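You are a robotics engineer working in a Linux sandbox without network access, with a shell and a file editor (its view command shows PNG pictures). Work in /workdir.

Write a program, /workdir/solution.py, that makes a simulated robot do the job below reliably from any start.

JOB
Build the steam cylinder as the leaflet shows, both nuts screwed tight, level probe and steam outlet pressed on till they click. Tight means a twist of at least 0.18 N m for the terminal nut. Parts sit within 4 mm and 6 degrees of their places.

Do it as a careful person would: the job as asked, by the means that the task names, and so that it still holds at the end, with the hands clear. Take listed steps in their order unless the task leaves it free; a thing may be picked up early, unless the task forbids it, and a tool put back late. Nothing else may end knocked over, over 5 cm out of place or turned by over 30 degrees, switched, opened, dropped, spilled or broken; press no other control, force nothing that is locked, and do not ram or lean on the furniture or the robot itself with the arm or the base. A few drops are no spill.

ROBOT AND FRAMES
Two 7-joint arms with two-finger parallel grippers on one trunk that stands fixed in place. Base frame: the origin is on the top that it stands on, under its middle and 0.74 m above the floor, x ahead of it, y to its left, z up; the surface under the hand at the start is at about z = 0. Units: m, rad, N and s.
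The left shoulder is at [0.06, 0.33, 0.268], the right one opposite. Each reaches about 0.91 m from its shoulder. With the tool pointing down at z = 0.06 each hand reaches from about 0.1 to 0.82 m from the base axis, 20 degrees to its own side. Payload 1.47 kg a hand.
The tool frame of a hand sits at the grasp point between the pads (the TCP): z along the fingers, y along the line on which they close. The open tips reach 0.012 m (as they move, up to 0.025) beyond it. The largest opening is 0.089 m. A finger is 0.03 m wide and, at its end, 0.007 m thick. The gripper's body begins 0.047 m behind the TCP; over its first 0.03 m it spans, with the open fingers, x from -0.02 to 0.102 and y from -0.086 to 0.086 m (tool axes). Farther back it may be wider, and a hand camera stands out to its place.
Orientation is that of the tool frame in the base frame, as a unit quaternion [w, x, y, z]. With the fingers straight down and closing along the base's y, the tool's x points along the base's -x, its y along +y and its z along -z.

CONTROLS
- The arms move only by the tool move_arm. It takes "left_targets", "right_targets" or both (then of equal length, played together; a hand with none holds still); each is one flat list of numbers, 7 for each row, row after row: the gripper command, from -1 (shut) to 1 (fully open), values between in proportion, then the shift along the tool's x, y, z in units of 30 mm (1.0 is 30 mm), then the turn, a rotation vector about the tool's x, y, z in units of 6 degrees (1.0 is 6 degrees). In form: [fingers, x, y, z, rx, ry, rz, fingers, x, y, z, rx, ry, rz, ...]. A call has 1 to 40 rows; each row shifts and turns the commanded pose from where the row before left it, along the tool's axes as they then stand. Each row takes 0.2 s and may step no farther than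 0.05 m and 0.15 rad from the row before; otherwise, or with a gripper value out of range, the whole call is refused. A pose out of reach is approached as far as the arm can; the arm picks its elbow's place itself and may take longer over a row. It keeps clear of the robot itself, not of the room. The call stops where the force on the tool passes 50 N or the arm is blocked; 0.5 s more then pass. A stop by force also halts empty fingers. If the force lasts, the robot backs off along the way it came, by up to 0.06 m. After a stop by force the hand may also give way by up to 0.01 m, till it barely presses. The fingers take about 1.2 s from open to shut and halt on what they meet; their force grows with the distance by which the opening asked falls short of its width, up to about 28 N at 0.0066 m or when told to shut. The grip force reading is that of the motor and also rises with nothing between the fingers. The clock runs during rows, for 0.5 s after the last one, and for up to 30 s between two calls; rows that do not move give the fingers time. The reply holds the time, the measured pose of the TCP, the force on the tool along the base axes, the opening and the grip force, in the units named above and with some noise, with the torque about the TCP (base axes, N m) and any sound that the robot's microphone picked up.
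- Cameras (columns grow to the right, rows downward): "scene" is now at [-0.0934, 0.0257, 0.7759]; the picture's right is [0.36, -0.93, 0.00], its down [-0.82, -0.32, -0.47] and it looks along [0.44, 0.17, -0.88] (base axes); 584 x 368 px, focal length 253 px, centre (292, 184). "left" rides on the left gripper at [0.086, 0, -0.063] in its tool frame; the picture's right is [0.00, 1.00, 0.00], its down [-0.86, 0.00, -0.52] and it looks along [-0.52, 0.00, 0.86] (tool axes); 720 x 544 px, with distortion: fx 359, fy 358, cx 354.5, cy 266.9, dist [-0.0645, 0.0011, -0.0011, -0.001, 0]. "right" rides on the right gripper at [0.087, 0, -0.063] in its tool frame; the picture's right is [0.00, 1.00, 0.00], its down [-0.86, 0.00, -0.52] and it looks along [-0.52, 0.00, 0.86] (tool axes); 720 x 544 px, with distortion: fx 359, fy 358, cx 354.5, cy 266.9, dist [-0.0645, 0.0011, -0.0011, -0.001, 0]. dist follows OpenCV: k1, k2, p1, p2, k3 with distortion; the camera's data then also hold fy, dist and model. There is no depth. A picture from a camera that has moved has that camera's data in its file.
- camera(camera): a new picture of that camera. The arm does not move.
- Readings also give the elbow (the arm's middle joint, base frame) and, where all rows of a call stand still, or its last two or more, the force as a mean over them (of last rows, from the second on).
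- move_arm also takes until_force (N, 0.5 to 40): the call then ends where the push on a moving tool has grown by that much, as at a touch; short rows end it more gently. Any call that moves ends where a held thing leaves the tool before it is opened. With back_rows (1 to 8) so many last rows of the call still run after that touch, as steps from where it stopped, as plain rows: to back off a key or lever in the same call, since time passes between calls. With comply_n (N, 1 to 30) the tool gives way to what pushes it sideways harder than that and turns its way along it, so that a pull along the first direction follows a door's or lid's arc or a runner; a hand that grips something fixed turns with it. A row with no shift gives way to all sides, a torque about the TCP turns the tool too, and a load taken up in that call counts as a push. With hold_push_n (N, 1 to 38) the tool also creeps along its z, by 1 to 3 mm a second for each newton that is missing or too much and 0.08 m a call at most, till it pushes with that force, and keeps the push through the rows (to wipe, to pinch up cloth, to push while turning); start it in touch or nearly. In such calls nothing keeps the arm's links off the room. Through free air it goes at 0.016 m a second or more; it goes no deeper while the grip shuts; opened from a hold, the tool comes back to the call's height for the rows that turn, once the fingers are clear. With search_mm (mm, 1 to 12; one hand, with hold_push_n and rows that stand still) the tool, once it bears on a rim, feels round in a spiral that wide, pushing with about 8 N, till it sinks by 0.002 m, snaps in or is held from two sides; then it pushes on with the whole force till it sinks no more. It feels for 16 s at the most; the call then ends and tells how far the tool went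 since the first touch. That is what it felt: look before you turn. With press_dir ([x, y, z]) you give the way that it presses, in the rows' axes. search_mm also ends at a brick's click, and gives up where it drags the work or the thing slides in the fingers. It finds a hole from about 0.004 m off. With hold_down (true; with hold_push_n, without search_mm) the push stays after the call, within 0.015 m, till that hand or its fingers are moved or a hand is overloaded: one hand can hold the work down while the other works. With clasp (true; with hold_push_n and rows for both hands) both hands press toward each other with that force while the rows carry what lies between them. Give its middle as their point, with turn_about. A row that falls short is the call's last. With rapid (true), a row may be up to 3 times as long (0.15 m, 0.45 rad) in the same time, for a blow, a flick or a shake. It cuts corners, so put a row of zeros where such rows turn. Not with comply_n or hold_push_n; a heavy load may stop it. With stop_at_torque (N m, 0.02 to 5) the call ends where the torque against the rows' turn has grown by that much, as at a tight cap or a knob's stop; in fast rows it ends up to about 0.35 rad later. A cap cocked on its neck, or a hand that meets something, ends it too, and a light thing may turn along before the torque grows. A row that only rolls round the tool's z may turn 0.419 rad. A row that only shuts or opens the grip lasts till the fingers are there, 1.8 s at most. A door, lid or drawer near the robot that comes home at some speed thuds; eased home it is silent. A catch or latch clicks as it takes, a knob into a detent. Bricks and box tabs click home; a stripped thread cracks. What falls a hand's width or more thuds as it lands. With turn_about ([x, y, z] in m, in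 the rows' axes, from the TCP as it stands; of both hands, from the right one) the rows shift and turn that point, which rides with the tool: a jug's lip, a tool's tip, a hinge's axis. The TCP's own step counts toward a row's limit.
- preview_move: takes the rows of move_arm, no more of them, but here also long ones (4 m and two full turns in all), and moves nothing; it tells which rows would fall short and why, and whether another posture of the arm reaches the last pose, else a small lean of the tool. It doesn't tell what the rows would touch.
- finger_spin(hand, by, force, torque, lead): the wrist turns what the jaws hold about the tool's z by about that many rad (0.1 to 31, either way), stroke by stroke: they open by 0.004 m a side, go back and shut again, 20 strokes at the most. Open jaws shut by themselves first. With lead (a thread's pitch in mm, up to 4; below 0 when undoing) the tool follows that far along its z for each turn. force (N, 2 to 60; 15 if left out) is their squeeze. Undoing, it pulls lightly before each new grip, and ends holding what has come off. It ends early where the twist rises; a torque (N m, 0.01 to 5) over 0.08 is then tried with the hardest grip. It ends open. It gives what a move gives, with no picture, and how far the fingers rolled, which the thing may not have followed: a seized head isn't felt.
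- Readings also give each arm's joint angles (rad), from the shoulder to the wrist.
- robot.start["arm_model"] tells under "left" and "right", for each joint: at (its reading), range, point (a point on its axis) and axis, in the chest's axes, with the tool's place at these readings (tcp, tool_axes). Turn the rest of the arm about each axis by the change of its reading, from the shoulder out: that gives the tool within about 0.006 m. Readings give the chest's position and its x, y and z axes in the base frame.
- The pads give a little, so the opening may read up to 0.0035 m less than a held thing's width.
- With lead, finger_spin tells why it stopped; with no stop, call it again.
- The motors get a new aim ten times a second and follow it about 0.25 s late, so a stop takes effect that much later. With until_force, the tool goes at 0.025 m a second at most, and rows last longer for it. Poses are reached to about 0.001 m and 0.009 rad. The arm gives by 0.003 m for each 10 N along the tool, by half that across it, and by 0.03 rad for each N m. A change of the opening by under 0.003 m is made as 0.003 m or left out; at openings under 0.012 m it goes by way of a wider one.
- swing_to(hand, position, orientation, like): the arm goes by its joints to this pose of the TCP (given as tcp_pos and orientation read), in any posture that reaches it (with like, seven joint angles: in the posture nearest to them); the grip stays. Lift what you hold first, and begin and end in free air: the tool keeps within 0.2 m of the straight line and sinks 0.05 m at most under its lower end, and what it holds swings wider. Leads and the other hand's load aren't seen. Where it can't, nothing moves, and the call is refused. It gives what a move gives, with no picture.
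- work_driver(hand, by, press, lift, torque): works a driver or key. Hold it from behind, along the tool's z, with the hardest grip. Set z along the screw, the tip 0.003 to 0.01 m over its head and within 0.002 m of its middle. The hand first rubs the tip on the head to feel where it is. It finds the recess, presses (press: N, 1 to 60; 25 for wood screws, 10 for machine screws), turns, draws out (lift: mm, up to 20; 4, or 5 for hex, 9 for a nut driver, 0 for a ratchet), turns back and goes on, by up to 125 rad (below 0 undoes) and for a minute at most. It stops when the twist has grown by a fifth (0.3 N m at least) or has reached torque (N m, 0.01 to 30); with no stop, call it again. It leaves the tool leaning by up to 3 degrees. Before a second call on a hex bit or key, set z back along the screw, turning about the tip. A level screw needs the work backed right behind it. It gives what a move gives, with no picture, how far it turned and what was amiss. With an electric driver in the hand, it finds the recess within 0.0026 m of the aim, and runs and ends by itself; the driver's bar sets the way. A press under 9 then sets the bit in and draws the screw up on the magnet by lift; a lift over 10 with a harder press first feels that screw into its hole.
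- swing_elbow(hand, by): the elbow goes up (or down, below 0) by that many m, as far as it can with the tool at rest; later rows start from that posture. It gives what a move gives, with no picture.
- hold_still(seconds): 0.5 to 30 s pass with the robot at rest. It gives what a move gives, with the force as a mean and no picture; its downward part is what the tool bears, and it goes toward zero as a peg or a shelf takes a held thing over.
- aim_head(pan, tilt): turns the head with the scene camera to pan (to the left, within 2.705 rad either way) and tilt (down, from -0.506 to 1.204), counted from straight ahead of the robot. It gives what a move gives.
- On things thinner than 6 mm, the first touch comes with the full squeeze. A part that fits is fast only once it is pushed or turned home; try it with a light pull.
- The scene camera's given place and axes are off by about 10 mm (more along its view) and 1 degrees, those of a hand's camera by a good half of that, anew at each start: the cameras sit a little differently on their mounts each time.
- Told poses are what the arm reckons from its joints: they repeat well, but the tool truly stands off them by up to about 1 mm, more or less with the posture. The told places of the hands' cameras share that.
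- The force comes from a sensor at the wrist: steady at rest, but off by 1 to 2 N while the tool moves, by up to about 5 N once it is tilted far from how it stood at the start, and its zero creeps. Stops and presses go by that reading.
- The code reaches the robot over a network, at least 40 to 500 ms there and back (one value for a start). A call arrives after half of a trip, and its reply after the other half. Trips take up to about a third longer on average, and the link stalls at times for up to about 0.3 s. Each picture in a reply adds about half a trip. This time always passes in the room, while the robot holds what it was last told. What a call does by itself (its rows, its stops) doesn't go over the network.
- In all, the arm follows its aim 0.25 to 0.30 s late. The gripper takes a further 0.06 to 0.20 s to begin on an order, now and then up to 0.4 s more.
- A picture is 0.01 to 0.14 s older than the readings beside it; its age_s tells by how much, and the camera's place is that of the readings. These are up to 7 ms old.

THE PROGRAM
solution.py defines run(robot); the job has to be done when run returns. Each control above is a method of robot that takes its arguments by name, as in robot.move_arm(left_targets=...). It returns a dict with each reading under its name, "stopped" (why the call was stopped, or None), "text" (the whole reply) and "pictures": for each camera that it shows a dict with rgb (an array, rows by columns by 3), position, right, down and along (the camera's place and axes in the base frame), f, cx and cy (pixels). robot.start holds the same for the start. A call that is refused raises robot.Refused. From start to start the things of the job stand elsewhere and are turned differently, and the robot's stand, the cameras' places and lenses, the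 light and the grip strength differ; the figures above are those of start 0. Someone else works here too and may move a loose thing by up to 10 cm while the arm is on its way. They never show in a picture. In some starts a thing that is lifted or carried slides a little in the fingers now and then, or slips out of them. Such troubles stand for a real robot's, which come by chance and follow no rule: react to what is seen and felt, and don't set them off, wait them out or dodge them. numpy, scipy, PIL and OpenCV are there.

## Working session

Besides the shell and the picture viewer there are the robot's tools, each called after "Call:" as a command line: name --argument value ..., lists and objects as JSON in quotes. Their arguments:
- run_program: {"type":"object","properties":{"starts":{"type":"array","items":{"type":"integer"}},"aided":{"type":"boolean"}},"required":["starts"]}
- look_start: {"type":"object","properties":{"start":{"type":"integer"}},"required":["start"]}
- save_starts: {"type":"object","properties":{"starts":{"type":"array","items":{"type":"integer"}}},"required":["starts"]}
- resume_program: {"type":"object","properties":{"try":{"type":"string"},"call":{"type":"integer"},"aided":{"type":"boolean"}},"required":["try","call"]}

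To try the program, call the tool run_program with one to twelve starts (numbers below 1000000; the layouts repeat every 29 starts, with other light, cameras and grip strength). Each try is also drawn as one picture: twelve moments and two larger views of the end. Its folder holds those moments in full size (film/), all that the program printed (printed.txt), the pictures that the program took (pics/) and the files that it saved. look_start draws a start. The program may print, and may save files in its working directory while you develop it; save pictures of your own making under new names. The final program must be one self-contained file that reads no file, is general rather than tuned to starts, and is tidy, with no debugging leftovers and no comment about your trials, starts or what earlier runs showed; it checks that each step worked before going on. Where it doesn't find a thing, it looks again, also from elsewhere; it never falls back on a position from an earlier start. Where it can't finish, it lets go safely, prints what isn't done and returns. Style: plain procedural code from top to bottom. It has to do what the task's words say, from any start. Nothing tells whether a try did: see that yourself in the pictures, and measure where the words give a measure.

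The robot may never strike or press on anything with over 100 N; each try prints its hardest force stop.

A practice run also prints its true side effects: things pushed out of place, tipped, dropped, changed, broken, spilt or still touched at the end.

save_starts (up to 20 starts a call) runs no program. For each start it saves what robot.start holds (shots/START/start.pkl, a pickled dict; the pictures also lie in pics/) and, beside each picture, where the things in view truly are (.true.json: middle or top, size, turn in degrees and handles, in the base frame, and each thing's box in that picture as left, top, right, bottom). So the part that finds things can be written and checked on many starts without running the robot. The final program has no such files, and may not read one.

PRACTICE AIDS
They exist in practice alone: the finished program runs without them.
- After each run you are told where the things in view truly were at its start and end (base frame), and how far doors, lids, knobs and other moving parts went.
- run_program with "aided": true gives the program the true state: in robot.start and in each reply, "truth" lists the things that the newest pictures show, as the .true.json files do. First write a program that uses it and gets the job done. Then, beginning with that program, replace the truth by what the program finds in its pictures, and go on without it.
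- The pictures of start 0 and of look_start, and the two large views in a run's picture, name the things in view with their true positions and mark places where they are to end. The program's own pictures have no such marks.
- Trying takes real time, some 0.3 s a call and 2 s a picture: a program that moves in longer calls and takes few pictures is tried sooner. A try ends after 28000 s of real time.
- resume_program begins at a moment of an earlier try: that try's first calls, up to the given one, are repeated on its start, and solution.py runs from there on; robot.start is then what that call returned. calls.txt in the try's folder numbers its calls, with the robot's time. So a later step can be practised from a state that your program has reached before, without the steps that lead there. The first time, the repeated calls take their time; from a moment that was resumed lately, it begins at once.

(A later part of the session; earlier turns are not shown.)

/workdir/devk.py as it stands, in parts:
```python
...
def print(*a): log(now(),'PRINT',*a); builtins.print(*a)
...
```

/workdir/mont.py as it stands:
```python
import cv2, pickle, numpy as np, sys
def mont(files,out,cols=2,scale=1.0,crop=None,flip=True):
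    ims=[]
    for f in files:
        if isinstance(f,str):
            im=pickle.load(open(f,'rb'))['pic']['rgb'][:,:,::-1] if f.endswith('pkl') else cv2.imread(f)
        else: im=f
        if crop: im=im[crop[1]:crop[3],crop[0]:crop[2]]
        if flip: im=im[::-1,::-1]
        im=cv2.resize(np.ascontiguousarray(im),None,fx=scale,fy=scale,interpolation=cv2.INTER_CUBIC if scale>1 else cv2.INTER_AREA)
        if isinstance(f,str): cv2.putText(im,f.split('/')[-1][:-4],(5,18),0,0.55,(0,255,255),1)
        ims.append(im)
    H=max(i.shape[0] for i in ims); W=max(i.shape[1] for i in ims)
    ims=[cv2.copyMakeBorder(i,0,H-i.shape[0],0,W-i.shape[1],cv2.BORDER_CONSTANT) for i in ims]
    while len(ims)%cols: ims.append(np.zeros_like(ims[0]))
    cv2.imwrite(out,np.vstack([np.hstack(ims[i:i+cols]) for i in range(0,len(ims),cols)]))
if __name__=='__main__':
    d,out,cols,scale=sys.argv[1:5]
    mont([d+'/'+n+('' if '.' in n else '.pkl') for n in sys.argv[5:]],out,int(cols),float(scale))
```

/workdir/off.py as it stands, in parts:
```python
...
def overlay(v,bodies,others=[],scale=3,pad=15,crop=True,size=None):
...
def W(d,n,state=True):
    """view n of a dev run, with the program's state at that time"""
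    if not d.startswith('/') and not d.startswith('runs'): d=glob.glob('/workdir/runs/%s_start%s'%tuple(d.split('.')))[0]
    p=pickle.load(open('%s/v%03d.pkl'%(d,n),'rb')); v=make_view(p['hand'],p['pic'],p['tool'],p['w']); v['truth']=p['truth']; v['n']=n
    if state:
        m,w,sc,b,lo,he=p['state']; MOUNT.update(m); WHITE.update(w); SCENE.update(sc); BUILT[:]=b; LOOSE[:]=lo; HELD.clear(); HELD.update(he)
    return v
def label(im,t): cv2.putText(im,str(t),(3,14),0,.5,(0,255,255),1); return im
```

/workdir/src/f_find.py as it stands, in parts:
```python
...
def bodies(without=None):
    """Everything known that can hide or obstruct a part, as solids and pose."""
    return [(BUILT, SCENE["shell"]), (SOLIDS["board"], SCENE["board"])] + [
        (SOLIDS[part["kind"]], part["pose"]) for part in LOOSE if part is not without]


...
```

```bash
cd /workdir; cat > gs.py <<'EOF'
import sys,re,glob
for d in sys.argv[1:]:
  for f in sorted(glob.glob('runs/%s*/log.txt'%d)):
    print(f.split('/')[1])
    for l in open(f):
        m=re.search(r'grip (v\d+) (\[.*?\]) d (\[.*?\]) (\[.*?\]) w (\S+) (\w+) .*?t([\d.]+) .*ERR (\[.*?\]) true (t\d+).*PRIOR +(\[.*?\])',l)
        if m: print('  ',' '.join(m.groups()).replace('.0,',',').replace(', ',','))
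EOF
python3 gs.py 021_start2 021_start9 021_start6; grep -h -e finge -e hold_push -e heard -e "sink False" runs/021_start[29]/log.txt | cut -c1-200 | sed 's/stopped: the twist.*/TORQUE/'; cat > t12.py <<'EOF'
exec(open('off.py').read())
ims=[]
for d,n in (('021.6',35),('021.0',70),('021.0',64)):
    v=W(d,n); g=HELD[v['hand']]
    ims.append(label(overlay(v,[(SOLIDS[g['kind']],v['tool']@g['grip'])],bodies(),size=480,pad=45),'%s %d'%(d,n)))
mont(ims,'v/a.png',3,flip=False)
EOF
python3 t12.py
```

```text
021_start2
   v20 [35.0] [0,-1.2,2.1] [-0.4,0,0.0] 0.0128 strainer 0.2 [-2.1,-1.4,0.2] t1 [-1.3,-1.9,2.3]
   v26 [42.0] [0,-0.2,-4.3] [-0,-0,0.7] 0.0056 electrode 0.0 [-1,0.2,4.7] t0 [-1,0.1,0.4]
   v27 [42.0] [0,0.3,2.1] [0,0,-0.8] 0.0056 electrode 0.6 [-0.9,0.1,1.7] t1 [-0.9,0.4,3.8]
   v33 [47.0] [0,1.1,-1.9] [0.4,0,0.7] 0.0056 electrode 0.3 [-0.8,-1,1.6] t0 [-0.8,-0.3,-0.4]
   v39 [48.0] [0.4,1.8,-0.7] [-0.2,0,0.3] 0.0259 bar 0.2 [-2,1.2,0.9] t0 [0.2,1.2,0.2]
   v43 [36.0] [-0,-1.4,3.1] [-0,-0,-0.1] 0.0259 bar 0.2 [-1.1,-0.4,0.3] t0 [0.3,-0.4,3.3]
   v49 [66.0] [0,0.4,-0.0] [0.1,0,-0.9] 0.0083 gasket 0.1 [-1,-0.2,0.4] t0 [0.2,0.1,0.2]
   v55 [38.0] [0,0.3,-0.7] [-0.1,0,0.0] 0.0259 lid 0.1 [-1.4,-0.4,1.2] t0 [-1.4,-0.1,0.4]
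   v61 [33.0] [-0,0.8,-0.4] [0,0,0.0] 0.0237 washer 0.2 [-1.3,-0.4,0.7] t0 [-1,0.3,0.3]
   v67 [35.0] [-0,-1.4,0.1] [-0.1,0,-0.1] 0.0237 washer 0.2 [-2,-0.5,0.3] t0 [-0.8,-1.2,0.4]
   v73 [41.0] [-0,0.5,-1.3] [0,0,0.0] 0.0256 nut 0.3 [-0.1,-0.7,1.4] t0 [0.1,-0.3,0.1]
   v82 [49.0] [-0,-1.4,-1.0] [-0,0,-0.1] 0.0256 nut 0.1 [-1.6,0.7,0.6] t2 [-0.4,-0.1,-0.4]
   v91 [44.0] [-0,0.3,-0.6] [0,0,-0.2] 0.0056 probe 89.8 [-0.8,-1.4,1.3] t90 [-0.6,-1.6,0.7]
   v95 [40.0] [-0.2,-1.6,-0.5] [0.2,-0,-0.2] 0.0157 probe 0.4 [-2,0.1,0.1] t0 [-0.3,0.3,-0.5]
   v103 [30.0] [0,0.4,1.7] [-0,0,-0.1] 0.0227 outlet 100.9 [0.6,0.1,-0.7] t101 [0.8,-0.1,1.0]
   v107 [38.0] [-0.6,0.2,-0.9] [0,0,-0.0] 0.0227 outlet 0.1 [0.7,0.1,1.5] t0 [0.7,0.2,0.4]
021_start9
   v16 [42.0] [-0,-0.2,-0.3] [0.2,0,0.1] 0.0128 strainer 0.4 [-0.5,-1.3,-0.3] t1 [-0.2,-1.5,-0.7]
   v22 [40.0] [0,1.2,1.2] [0.3,0,-0.6] 0.0058 electrode 0.2 [0.5,-0.3,2.4] t0 [0.5,0.6,3.5]
   v28 [49.0] [0,1.1,1.7] [0.2,-0,-1.1] 0.0058 electrode 0.1 [0.3,-0.4,-1.1] t0 [0.3,0.6,0.6]
   v34 [25,50,50,34.0] [2.7,0.1,0.4] [0.6,-0.4,0.1] 0.0259 bar 0.7 [0.2,-0.6,1.3] t0 [0.1,1.9,0.6]
   v38 [36.0] [-0,-0.3,-0.7] [-0,-0,-0.2] 0.0259 bar 0.2 [-0.4,-2.2,0.6] t0 [-0.1,-2.2,-0.1]
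   v44 [72.0] [0,-0,-0.7] [-0,0,-0.3] 0.008 gasket 0.2 [0.2,-0.5,0.6] t0 [0,-0.3,-0.1]
   v50 [37.0] [-0,0.8,-1.4] [-0,0,0.2] 0.0259 lid 0.1 [0.5,-0.3,1.3] t0 [0.5,0.5,-0.0]
   v56 [34.0] [-0,0.6,-1.2] [-0.1,0,0.0] 0.023 washer 0.2 [-0.3,-1.3,0.4] t0 [-0.8,-1.1,-0.8]
   v62 [34.0] [0,0.6,-1.2] [-0,0,0.1] 0.0237 washer 0.1 [-0.6,0.2,0.4] t0 [-0.3,0.7,-0.8]
   v68 [50.0] [0,0.8,-1.0] [0,0,0.0] 0.0256 nut 0.2 [0.4,-0.5,0.4] t0 [0.6,0.2,-0.6]
   v77 [44.0] [-0,0.4,-1.2] [0,0,0.0] 0.0253 nut 0.0 [-0.2,-1.1,0.9] t0 [-0.5,-0.8,-0.3]
   v86 [37.0] [0,1.1,0.3] [0,-0,-0.7] 0.0157 probe 90.0 [0.5,-1.3,-0.0] t90 [-0.4,-0.4,0.2]
   v90 [42.0] [-0.3,0.6,-0.6] [-0.4,0,0.1] 0.0157 probe 0.5 [0.5,0.9,1.2] t1 [-0.2,0.8,0.6]
   v98 [49.0] [0,-0.3,-0.3] [0.3,0,0.6] 0.0461 outlet 101.4 [0,0.2,0.9] t101 [-0,0.4,0.6]
   v102 [54.0] [-0.5,1,-0.8] [0.1,0,-0.0] 0.0227 outlet 0.2 [1.3,-0.6,0.5] t0 [1.4,0.4,-0.5]
021_start6
   v16 [35.0] [0,0,0.9] [-0.1,0,-0.0] 0.0129 strainer 0.2 [-1.8,0,0.9] t0 [-1.9,0.1,1.7]
   v22 [40.0] [0,0.8,-2.2] [-0.2,0,-0.3] 0.0056 electrode 0.2 [0.1,-0.8,2.5] t0 [0.1,0.2,0.4]
   v28 [48.0] [0,0.8,-2.6] [0,0,-0.5] 0.0056 electrode 0.1 [0.4,-0.7,3.0] t0 [0.4,0.1,0.4]
   v29 [44.0] [0,0.2,2.8] [-0.4,-0,0.6] 0.0056 electrode 0.7 [-0.3,-1,-1.1] t1 [-0.3,-0.5,1.7]
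   v35 [22,55,39,53.0] [-1.7,0.2,8.1] [0.1,21.4,0.5] 0.0259 bar 21.3 [-0.1,-1.1,-21.0] t3 [0,-0.1,2.8]
     226.8   21 #121 move_ l {'hold_push_n': 8, 'search_mm': 4} p [355.7, 226.3, 173.8] y-180 l-1 q [18, -28, 1, 153, 0, 55, 19] F [-1.2, 2.5, 7.6] w 0.0056 the left tool went since the first touch: [
 228.0   21 #122   sink False dz 3.6 F [0.3, 2.1, 0.0]
     311.8   23 #165 move_ l {'hold_push_n': 8, 'search_mm': 4} p [359.2, 127.5, 173.2] y-181 l-0 q [33, -17, 1, 144, 0, 53, 34] F [-0.4, 3.1, 4.1] w 0.0056 the left tool went since the first touch: [
     605.9   34 #327 move_ l {'hold_push_n': 8, 'search_mm': 4} p [356.3, 228.2, 183.9] y-205 l-0 q [18, -28, 1, 151, 1, 57, -7] F [-2.6, 2.0, 8.7] w 0.0237 the left tool went since the first touch: [
     811.2   37 #411 finge l  p [356.3, 229.0, 199.6] y33 l-0 q [59, -37, -36, 148, -23, 65, -108] F [0.0, -0.3, -0.2] w 0.0392 fingers rolled: 17.994 | strokes: 7
     875.4   37 #412 finge l  p [356.1, 228.7, 197.1] y-56 l0 q [89, -61, -56, 146, -48, 82, -175] F [0.2, 0.1, 0.2] w 0.0392 fingers rolled: 17.279 | strokes: 7
     900.6   37 #413 finge l  p [355.7, 230.1, 196.6] y25 l0 q [65, -40, -41, 149, -28, 66, -112] F [0.0, 0.0, 0.2] w 0.0397 fingers rolled: 2.304 | strokes: 3 | TORQUE
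    1044.2   40 #461 finge l  p [354.7, 130.1, 201.3] y19 l0 q [41, -21, -6, 142, -3, 58, -125] F [0.3, 0.2, 0.4] w 0.0384 fingers rolled: 17.994 | strokes: 7
    1109.5   40 #462 finge l  p [353.1, 130.0, 199.5] y-61 l0 q [101, -42, -58, 140, -38, 70, -175] F [0.2, 0.2, 0.1] w 0.0384 fingers rolled: 17.104 | strokes: 6
    1134.5   40 #463 finge l  p [353.6, 128.8, 198.5] y26 l0 q [72, -25, -35, 142, -17, 60, -105] F [0.4, -0.2, 0.3] w 0.0384 fingers rolled: 2.286 | strokes: 3 | TORQUE
    1254.8   46 #524 move_ r {'hold_push_n': 8, 'search_mm': 4} p [304.6, 195.9, 193.5] y-82 l23 q [68, 43, 3, 59, -12, 98, -27] F [0.3, 1.0, 0.4] w 0.0157 the right tool went since the first touch: [
    1290.9   47 #551 move_ l  p [306.1, 179.4, 202.3] y-225 l-0 q [30, -36, 1, 153, 0, 62, -14] F [-1.5, 0.5, 15.2] w 0.0 heard: snap
    1426.2   59 #610 move_ r {'hold_push_n': 8, 'search_mm': 4} p [369.6, 179.8, 197.4] y-186 l33 q [46, 45, 4, 60, 23, 95, 53] F [2.4, -3.5, 6.9] w 0.0227 the right tool went since the first touch: [
    1458.6   60 #633 move_ l  p [353.4, 179.4, 220.2] y-225 l-0 q [27, -28, 0, 144, 0, 63, -18] F [-5.7, 2.5, 20.4] w 0.0 heard: snap
     872.4   36 #379 finge l  p [354.8, 230.3, 198.9] y33 l0 q [59, -37, -36, 148, -23, 65, -108] F [-0.4, 0.5, -0.6] w 0.0384 fingers rolled: 17.994 | strokes: 7
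     936.1   36 #380 finge l  p [355.8, 229.3, 196.1] y-58 l-0 q [91, -62, -57, 146, -49, 84, -175] F [-0.5, 0.5, -0.5] w 0.0384 fingers rolled: 17.279 | strokes: 7
     960.7   36 #381 finge l  p [355.6, 229.8, 195.8] y40 l1 q [62, -38, -39, 149, -26, 65, -98] F [0.2, 0.3, -0.8] w 0.0387 fingers rolled: 2.339 | strokes: 3 | TORQUE
    1123.8   39 #430 finge l  p [354.8, 130.7, 199.3] y18 l1 q [69, -24, -32, 142, -15, 60, -115] F [-0.2, 0.1, -0.2] w 0.0384 fingers rolled: 17.994 | strokes: 7
    1187.7   39 #431 finge l  p [353.6, 130.2, 196.6] y-62 l0 q [102, -42, -58, 140, -38, 70, -175] F [0.1, 0.0, -0.5] w 0.0384 fingers rolled: 17.104 | strokes: 6
    1212.1   39 #432 finge l  p [353.7, 130.1, 196.4] y26 l1 q [72, -25, -35, 142, -17, 59, -105] F [-0.5, -0.1, -0.6] w 0.0384 fingers rolled: 2.339 | strokes: 3 | TORQUE
    1400.7   45 #519 move_ l  p [307.3, 180.1, 202.4] y-225 l-0 q [30, -36, 1, 153, 1, 62, -14] F [-0.9, 1.5, 14.8] w 0.0 heard: snap
    1593.7   61 #602 move_ l  p [355.8, 179.9, 219.9] y-225 l-0 q [28, -27, -1, 144, -1, 63, -18] F [-6.3, 4.3, 25.0] w 0.0 heard: snap
```

View /workdir/v/a.png

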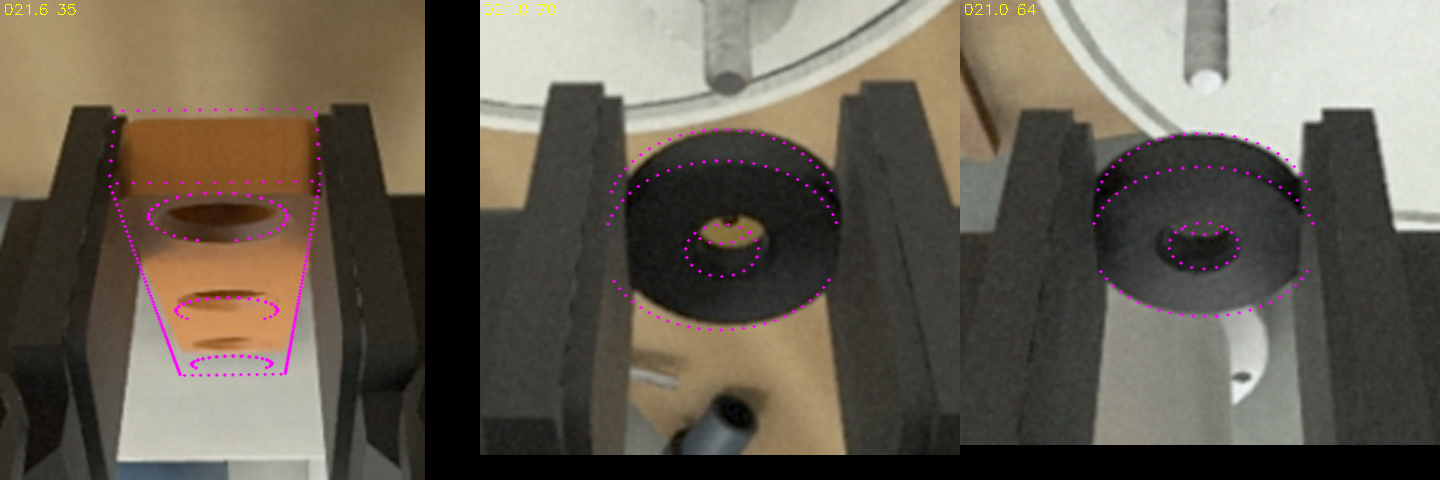

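```bash
cd /workdir; wc -l src/*.py
```

```text
   81 src/a_head.py
  147 src/b_motion.py
  107 src/c_solids.py
   75 src/d_kit.py
  169 src/e_vision.py
  183 src/f_find.py
  210 src/g_plan.py
  206 src/h_move.py
   93 src/i_handle.py
  182 src/j_build.py
 1453 total
```

```bash
cd /workdir; cat src/a_head.py src/b_motion.py src/c_solids.py src/d_kit.py
```

```text
"""Builds the steam cylinder from its kit, in the order of the leaflet.

Lengths are in metres and poses are 4 x 4 matrices in the base frame. Every part is
described by a few tubes and boxes; these serve both to measure its pose from the
edges in the hand cameras' pictures and to keep the grippers clear of it.
"""
from functools import lru_cache
from itertools import accumulate, islice, product

import cv2
import numpy as np
from scipy.ndimage import map_coordinates
from scipy.spatial.transform import Rotation

HANDS = ("left", "right")
UP = np.array([0.0, 0.0, 1.0])
FULL_OPENING = 0.0889

ROBOT = {}    # the robot, its arm model and its newest readings
AIM = {}      # commanded pose of each hand
OPENING = {}  # commanded opening of each hand


class Trouble(Exception):
    """A step did not go as planned."""


# ---------------------------------------------------------------- poses

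def shift(x=0.0, y=0.0, z=0.0):
    pose = np.eye(4)
    pose[:3, 3] = x, y, z
    return pose


def turn(vector):
    pose = np.eye(4)
    pose[:3, :3] = cv2.Rodrigues(np.array(vector, float))[0]
    return pose


def about_z(degrees):
    return turn([0, 0, np.radians(degrees)])


def about_y(degrees):
    return turn([0, np.radians(degrees), 0])


def turn_vector(matrix):
    return cv2.Rodrigues(matrix[:3, :3])[0].ravel()


def inverse(pose):
    return np.linalg.inv(pose)


def apply(pose, points):
    return np.asarray(points) @ pose[:3, :3].T + pose[:3, 3]


def unit(vectors):
    return vectors / np.maximum(np.linalg.norm(vectors, axis=-1, keepdims=True), 1e-12)


def heading(vector):
    return np.degrees(np.arctan2(vector[1], vector[0]))


def tilt(pose):
    return np.degrees(np.arccos(np.clip(pose[2, 2], -1, 1)))


def wrapped(degrees, period=360):
    return (degrees + period / 2) % period - period / 2


def hand_pose(point, yaw, lean=0.0):
    """Fingers down at point, the camera looking towards yaw; lean swings the fingers that way."""
    return shift(*point) @ about_z(yaw) @ about_y(180 - lean)


# ---------------------------------------------------------------- arms

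def call(control, **arguments):
    reply = getattr(ROBOT["robot"], control)(**arguments)
    ROBOT["now"].update(reply)
    return reply


def reading(hand, name):
    return ROBOT["now"][hand + "_" + name]


def tool_pose(hand):
    w, x, y, z = reading(hand, "orientation")
    pose = shift(*reading(hand, "tcp_pos"))
    pose[:3, :3] = Rotation.from_quat([x, y, z, w]).as_matrix()
    return pose


def arm_model(told):
    """The arm in the base frame, with each joint as a twist matrix."""
    model = {key: np.array(value, float) for key, value in told.items()}
    model["point"] += ROBOT["now"]["chest position"]
    model["tool"] = shift(*(model["tcp"] + ROBOT["now"]["chest position"]))
    model["tool"][:3, :3] = model["tool_axes"].T
    model["twists"] = np.zeros((7, 4, 4))
    model["twists"][:, :3, :3] = np.cross(np.eye(3), model["axis"][:, None])
    model["twists"][:, :3, 3] = np.cross(model["point"], model["axis"])
    return model


def arm_chain(model, joints):
    """For each link the pose that takes it from where the model has it to where these angles put it."""
    change, twists = (joints - model["at"])[:, None, None], model["twists"]
    steps = np.eye(4) + np.sin(change) * twists + (1 - np.cos(change)) * twists @ twists
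    return np.array(list(accumulate(steps, np.matmul)))


def solve_arm(model, goal, elbow):
    """Joint angles that put the tool at goal with the third joint at elbow, or None."""
    outward = apply(goal, [0, 0, -0.2]) - model["point"][0]
    joints = np.array([np.radians(heading(outward)), 0.2, elbow, 1.6, 0, 1.3, 0])
    moving = [0, 1, 3, 4, 5, 6]
    for count in range(20):
        links = arm_chain(model, joints)
        tool, twists = links[6] @ model["tool"], links @ model["twists"] @ inverse(links)
        axes = twists[:, [2, 0, 1], [1, 2, 0]]
        error = np.concatenate([goal[:3, 3] - tool[:3, 3], 0.3 * turn_vector(goal @ inverse(tool))])
        if count == 0:
            joints[6] = error[3:] @ axes[6] / 0.3
        elif np.linalg.norm(error) < 3e-4:
            return wrapped(joints, 2 * np.pi)
        else:
            jacobian = np.hstack([(twists @ tool[:, 3])[:, :3], 0.3 * axes])[moving]
            step = np.linalg.solve(jacobian @ jacobian.T + 2e-5 * np.eye(6), jacobian @ error)
            joints[moving] += step * min(1, 0.5 / max(abs(step).max(), 1e-9))
    return None


def posture(hand, goal):
    """Joint angles that reach goal with the elbow up and well inside the limits, or None."""
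    model = ROBOT["arms"][hand]
    for elbow in (0, 0.5, -0.5):
        joints = solve_arm(model, goal, elbow)
        if joints is None or joints[3] < 0.55:
            return None
        if (joints > model["range"][:, 0] + 0.08).all() and (joints < model["range"][:, 1] - 0.08).all() and joints[5] > 0.2:
            return joints
    return None


def rows_between(hand, start, goal, step):
    travel = goal[:3, 3] - start[:3, 3]
    spin = turn_vector(inverse(start) @ goal)
    count = max(1, np.ceil(np.linalg.norm(travel) / step), np.ceil(np.linalg.norm(spin) / 0.13))
    count = int(min(count, 40))
    fingers = np.clip(2 * OPENING[hand] / FULL_OPENING - 1, -1, 1)
    rows = []
    for k in range(count):
        axes = (start @ turn(spin * k / count))[:3, :3]
        rows += [fingers, *(axes.T @ travel / count / 0.03), *(spin / count / np.radians(6))]
    return [float(value) for value in rows]


def reachable(hand, goal):
    rows = rows_between(hand, AIM[hand], goal, 0.04)
    return "every row is in reach" in ROBOT["robot"].preview_move(**{hand + "_targets": rows})["text"]


def move(hand, goal, step=0.03, **options):
    """Moves in a straight line. With options, a stop is left for the caller to judge."""
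    start = AIM[hand]
    reply = call("move_arm", **{hand + "_targets": rows_between(hand, start, goal, step)}, **options)
    reached = tool_pose(hand)
    short = "out of reach" in reply["text"]
    if reply["stopped"] and "until_force" in options and not short:
        way = unit(goal[:3, 3] - start[:3, 3])
        AIM[hand] = shift(*(way * (way @ (reached[:3, 3] - goal[:3, 3])))) @ goal
    elif reply["stopped"] or short or "hold_push_n" in options:
        AIM[hand] = reached
    else:
        AIM[hand] = goal
    if short or (reply["stopped"] and not options):
        raise Trouble("the %s hand was stopped: %s" % (hand, reply["stopped"] or "out of reach"))
    return reply


def settle(hand, goal, tip=(0, 0, 0)):
    """Trims away what the joints' friction leaves between the tool's point tip and its place at goal."""
    for _ in range(3):
        error = apply(goal, tip) - apply(tool_pose(hand), tip)
        if np.linalg.norm(error[:2]) < 0.0003:
            break
        move(hand, shift(*(0.7 * error[:2])) @ AIM[hand])


def jaws(hand, opening):
    OPENING[hand] = opening
    move(hand, AIM[hand])
    return reading(hand, "gripper_width")


def swing(hand, goal):
    """Goes by the joints to goal, through free air. False if the arm cannot take that pose."""
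    joints = posture(hand, goal)
    if joints is None:
        return False
    x, y, z, w = Rotation.from_matrix(goal[:3, :3]).as_quat().tolist()
    try:
        reply = call("swing_to", hand=hand, position=goal[:3, 3].tolist(), orientation=[w, x, y, z],
                     like=joints.tolist())
    except ROBOT["robot"].Refused:
        return False
    AIM[hand] = tool_pose(hand) if reply["stopped"] else goal
    if reply["stopped"]:
        raise Trouble("the %s hand was stopped: %s" % (hand, reply["stopped"]))
    return True


def connect(robot):
    ROBOT.update(robot=robot, now=dict(robot.start), arms={})
    for hand in HANDS:
        ROBOT["arms"][hand] = arm_model(robot.start["arm_model"][hand])
        AIM[hand] = tool_pose(hand)
        OPENING[hand] = reading(hand, "gripper_width")


# ---------------------------------------------------------------- solids

def tube(radius, bottom, top, hole=0, x=0, y=0, edges=True, name=None):
    """An upright tube, given in mm. Without edges it only hides and blocks."""
    return {"round": True, "edges": edges, "name": name, "centre": np.array([x, y, (bottom + top) / 2]) / 1000,
            "size": np.array([radius, radius, (top - bottom) / 2]) / 1000, "hole": hole / 1000}


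def box(x0, x1, y0, y1, z0, z1, edges=True, name=None):
    """A box, given in mm."""
    low, high = np.array([x0, y0, z0]) / 1000, np.array([x1, y1, z1]) / 1000
    return {"round": False, "edges": edges, "name": name, "centre": (low + high) / 2, "size": abs(high - low) / 2}


def placed(solid, pose):
    """The solid moved to a pose that is upright and turned by a multiple of a right angle."""
    return dict(solid, centre=apply(pose, solid["centre"]), size=abs(pose[:3, :3]).round() @ solid["size"])


def top_of(solid):
    return solid["centre"][2] + solid["size"][2]


def distance_to(solid, points):
    """Distance of points from a solid; below zero inside it."""
    local = points - solid["centre"]
    if solid["round"]:
        radial = np.hypot(local[:, 0], local[:, 1])
        side = radial - solid["size"][0]
        if solid["hole"]:
            side = np.maximum(side, solid["hole"] - radial)
        beyond = np.c_[side, abs(local[:, 2]) - solid["size"][2]]
    else:
        beyond = abs(local) - solid["size"]
    return np.linalg.norm(np.maximum(beyond, 0), axis=1) + np.minimum(beyond.max(axis=1), 0)


def hidden_by(solid, points, eye):
    """Which of the points the solid hides from the eye."""
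    local, ray = points - solid["centre"], eye - points + 1e-9
    size = solid["size"] - 0.00015
    near, far = (-size - local) / ray, (size - local) / ray
    first, last = np.maximum(np.minimum(near, far).max(axis=1), 0), np.minimum(np.maximum(near, far).min(axis=1), 1)
    if not solid["round"] or not (first < last).any():
        return first < last
    square = (ray[:, :2] ** 2).sum(axis=1)
    middle = -(local[:, :2] * ray[:, :2]).sum(axis=1) / square
    miss = (local[:, :2] ** 2).sum(axis=1) / square - middle ** 2
    outer = np.sqrt(np.maximum(size[0] ** 2 / square - miss, 0))
    inner = np.sqrt(np.maximum((solid["hole"] + 0.00015) ** 2 / square - miss, 0)) * (solid["hole"] > 0)
    first, last = np.maximum(first, middle - outer), np.minimum(last, middle + outer)
    return (first < last) & ((first < middle - inner) | (last > middle + inner))


def edges_of(solid, spacing, eye=None):
    """Points along a solid's edges and their directions, with a tube's outline as seen from eye."""
    size, curves = solid["size"], []

    def line(middle, axis):
        count = int(np.clip(2 * size[axis] / spacing, 1, 60))
        direction = np.tile(np.eye(3)[axis], (count, 1))
        curves.append((middle + direction * size[axis] * ((2 * np.arange(count) + 1) / count - 1)[:, None], direction))

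    if solid["round"]:
        for radius in filter(None, (size[0], solid["hole"])):
            angle = np.linspace(0, 2 * np.pi, int(np.clip(6.3 * radius / spacing, 8, 100)), endpoint=False)
            spoke = np.c_[np.cos(angle), np.sin(angle), 0 * angle]
            along = np.c_[-spoke[:, 1], spoke[:, 0], 0 * angle]
            curves += [(radius * spoke + side * size[2] * UP, along) for side in (-1, 1)]
        if eye is None:
            angles = np.linspace(0, 2 * np.pi, int(np.clip(6.3 * size[0] / spacing, 4, 40)), endpoint=False)
        else:
            towards = eye - solid["centre"]
            spread = np.arccos(min(1, size[0] / max(np.hypot(*towards[:2]), 1e-9)))
            angles = np.radians(heading(towards)) + np.array([-spread, spread] if spread else [])
        for angle in angles:
            line(size[0] * np.array([np.cos(angle), np.sin(angle), 0]), 2)
    else:
        for axis in range(3):
            for signs in ((0, -1, -1), (0, -1, 1), (0, 1, -1), (0, 1, 1)):
                line(size * np.roll(signs, axis), axis)
    points, directions = map(np.vstack, zip(*curves))
    return points + solid["centre"], directions


def finger_reach(opening):
    """How far the fingertips stand beyond the TCP; they move on an arc."""
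    return np.sqrt(0.055 ** 2 - (opening / 2 - 0.009) ** 2) - 0.03004


def fingers(opening, closing_to=None):
    """Both fingers in the tool's frame; with closing_to, the room that they sweep."""
    narrow = opening if closing_to is None else closing_to
    inner, outer, tip = 500 * narrow, 500 * opening, 1000 * finger_reach(narrow)
    solids = []
    for side in (-1, 1):
        solids += [box(-15, 15, side * inner, side * (outer + 7), tip - 10, tip),
                   box(-15, 15, side * inner, side * (outer + 13), tip - 44, tip - 10),
                   box(-15, 15, side * (inner + 2), side * (outer + 26), tip - 56, tip - 44),
                   box(-15, 15, side * (inner + 2), side * (outer + 47), -92, tip - 56)]
    return solids


HAND_BODY = [box(-25, 25, -53, 53, -80, -44), box(-37, 37, -53, 53, -150, -80), box(-54, -30, -16, 16, -120, -78),
             box(66, 104, -16, 16, -98, -53), box(30, 66, -8, 8, -125, -78), tube(54, -178, -150), tube(42, -290, -178)]


# ---------------------------------------------------------------- the kit

BOARD_TOP = 0.012
ELECTRODE_STANDS = ((0.075, -0.162, 0.11), (0.075, -0.227, 0.11))

# Solids in mm. The board and the shell count z from the table, each part from its own bottom.
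SOLIDS = {
    "board": [box(-170, 170, -420, 420, 0, 12), tube(11, 12, 48, x=-35, y=-290)]
    + [box(33, 117, y - 9.5, y + 9.5, 12, 50) for y in (-162, -227)]
    + [box(-164, -6, y - 5, y + 5, 12, 22) for y in (165, 215)]
    + [box(-146, -114, y - 4, y + 4, 12, 22) for y in (-30, 30)]
    + [tube(7, 12, 21, x=-35, y=y) for y in (-160, -220)]
    + [box(-80, 80, -80, 80, 12, 20, edges=False)],
    "shell": [tube(80.7, 133, 149, hole=76.1, name="rim"), tube(76.4, 131, 137.4, hole=68),
              tube(18.9, 24, 43.2, hole=15.7, name="socket"),
              box(-34.5, 34.5, 44.1, 56, 24, 53.5, name="slot"), box(-34.5, 34.5, -56, -44.1, 24, 53.5, name="slot"),
              tube(74, 12, 132, hole=67.5, edges=False), tube(68, 12, 24, edges=False)],
    "strainer": [tube(15.1, 2.5, 85.5), tube(6.4, 85.5, 107, name="peg"), tube(13, 0, 2.5, edges=False)],
    "electrode": [tube(6.65, 78.5, 117.2, name="collar"), tube(2.85, 117.2, 159.4, name="stud"), box(-1.1, 1.1, -30, 30, 0, 86.4)],
    "bar": [box(-13, 13, -63, 63, 0, 10)] + [tube(9.4, 9.9, 10, y=y) for y in (-50, 0, 50)],
    "gasket": [tube(75.5, 0, 4.9, hole=68.8)],
    "lid": [tube(75.6, 0, 5.6), tube(12, 5.6, 24, hole=8.8, name="boss"), tube(8.9, 5.6, 13.7, hole=4.8, x=-48, name="boss")]
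    + [tube(10.8, 5.6, 19.6, hole=3.4, y=y) for y in (-50, 50)],
    "washer": [tube(12, 0, 4.7, hole=3.7)],
    "nut": [tube(12.8, 4, 14, hole=3.05), tube(7, 0, 4, hole=3.05)],
    "probe": [tube(8, 34.5, 55.8), tube(2.4, 0.3, 34.5)],
    "outlet": [tube(16.9, 15, 18.5, hole=8.5), tube(16.7, 0, 15, hole=13.2), tube(11.4, 18.5, 45.8, hole=8.5)],
}

SYMMETRY = {"bar": 180, "electrode": 180, "lid": 360}  # the other parts are round

# Colour against the shell's white, as ranges of log(red / green), log(blue / green) and log(green).
COLOURS = {
    "strainer": ((-2.0, -0.3), (-2.0, -0.15), (-3.0, 0.3)),
    "bar": ((0.38, 0.72), (-2.0, -0.38), (-1.3, 0.1)),
    "gasket": ((0.55, 2.0), (-0.45, 0.1), (-2.2, -0.3)),
    "lid": ((-0.07, 0.07), (-0.07, 0.07), (-0.36, 0.6)),
    "washer": ((-0.1, 0.12), (-0.08, 0.2), (-2.8, -1.05)),
    "nut": ((0.05, 0.42), (-1.5, -0.5), (-2.0, 0.6)),
    "probe": ((0.05, 0.42), (-5.0, -0.75), (-1.6, 0.5)),
    "outlet": ((-0.4, -0.04), (0.06, 0.4), (-3.0, -0.4)),
}

# Inner and outer radius of the patch of colour that a part makes from above.
PATCHES = {"strainer": (0, 0.018), "bar": (0, 0.05), "gasket": (0.066, 0.078), "lid": (0, 0.072),
           "washer": (0, 0.012), "nut": (0, 0.012), "probe": (0, 0.01), "outlet": (0, 0.018)}

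# How a part can lie, as tilt and the step in which to try headings; then the tilts it takes across an edge.
RESTS = {
    "strainer": (((0, 360), (90, 6)), ()),
    "electrode": (((94, 5),), ()),
    "bar": (((0, 5),), ()),
    "gasket": (((0, 360),), ()),
    "lid": (((0, 6),), ()),
    "washer": (((0, 360),), ()),
    "nut": (((0, 360), (180, 360), (90, 20)), ((62, 20), (118, 20), (25, 30), (155, 30))),
    "probe": (((90, 10),), ((77, 10), (103, 10))),
    "outlet": (((101, 12), (0, 360), (180, 360)), ((77, 12), (125, 12))),
}


# The leaflet's order: each part with the place of its bottom in the cylinder's frame, in mm, and its turn.
STEPS = [("strainer", 0, 0, 24, 0), ("electrode", 0, 50, 24, 90), ("electrode", 0, -50, 24, 90), ("bar", 0, 0, 112, 0),
         ("gasket", 0, 0, 137, 0), ("lid", 0, 0, 142, 0), ("washer", 0, 50, 162, 0), ("washer", 0, -50, 162, 0),
         ("nut", 0, 50, 167, 0), ("nut", 0, -50, 167, 0), ("probe", -48, 0, 122, 0), ("outlet", 0, 0, 150, 0)]

# How high above its place a part is let go.
LET_GO = {"gasket": 0.0115, "nut": 0.006, "probe": 0.023, "outlet": 0.001}

# What a part has to find on its way down, from the top.
GUIDES = {"strainer": ("socket",), "electrode": ("slot",), "bar": ("stud", "collar", "peg"), "gasket": ("rim",),
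          "lid": ("stud", "rim"), "washer": ("stud",), "nut": ("stud",), "probe": ("boss",), "outlet": ("boss",)}

TIGHT_TORQUE = 0.25
```

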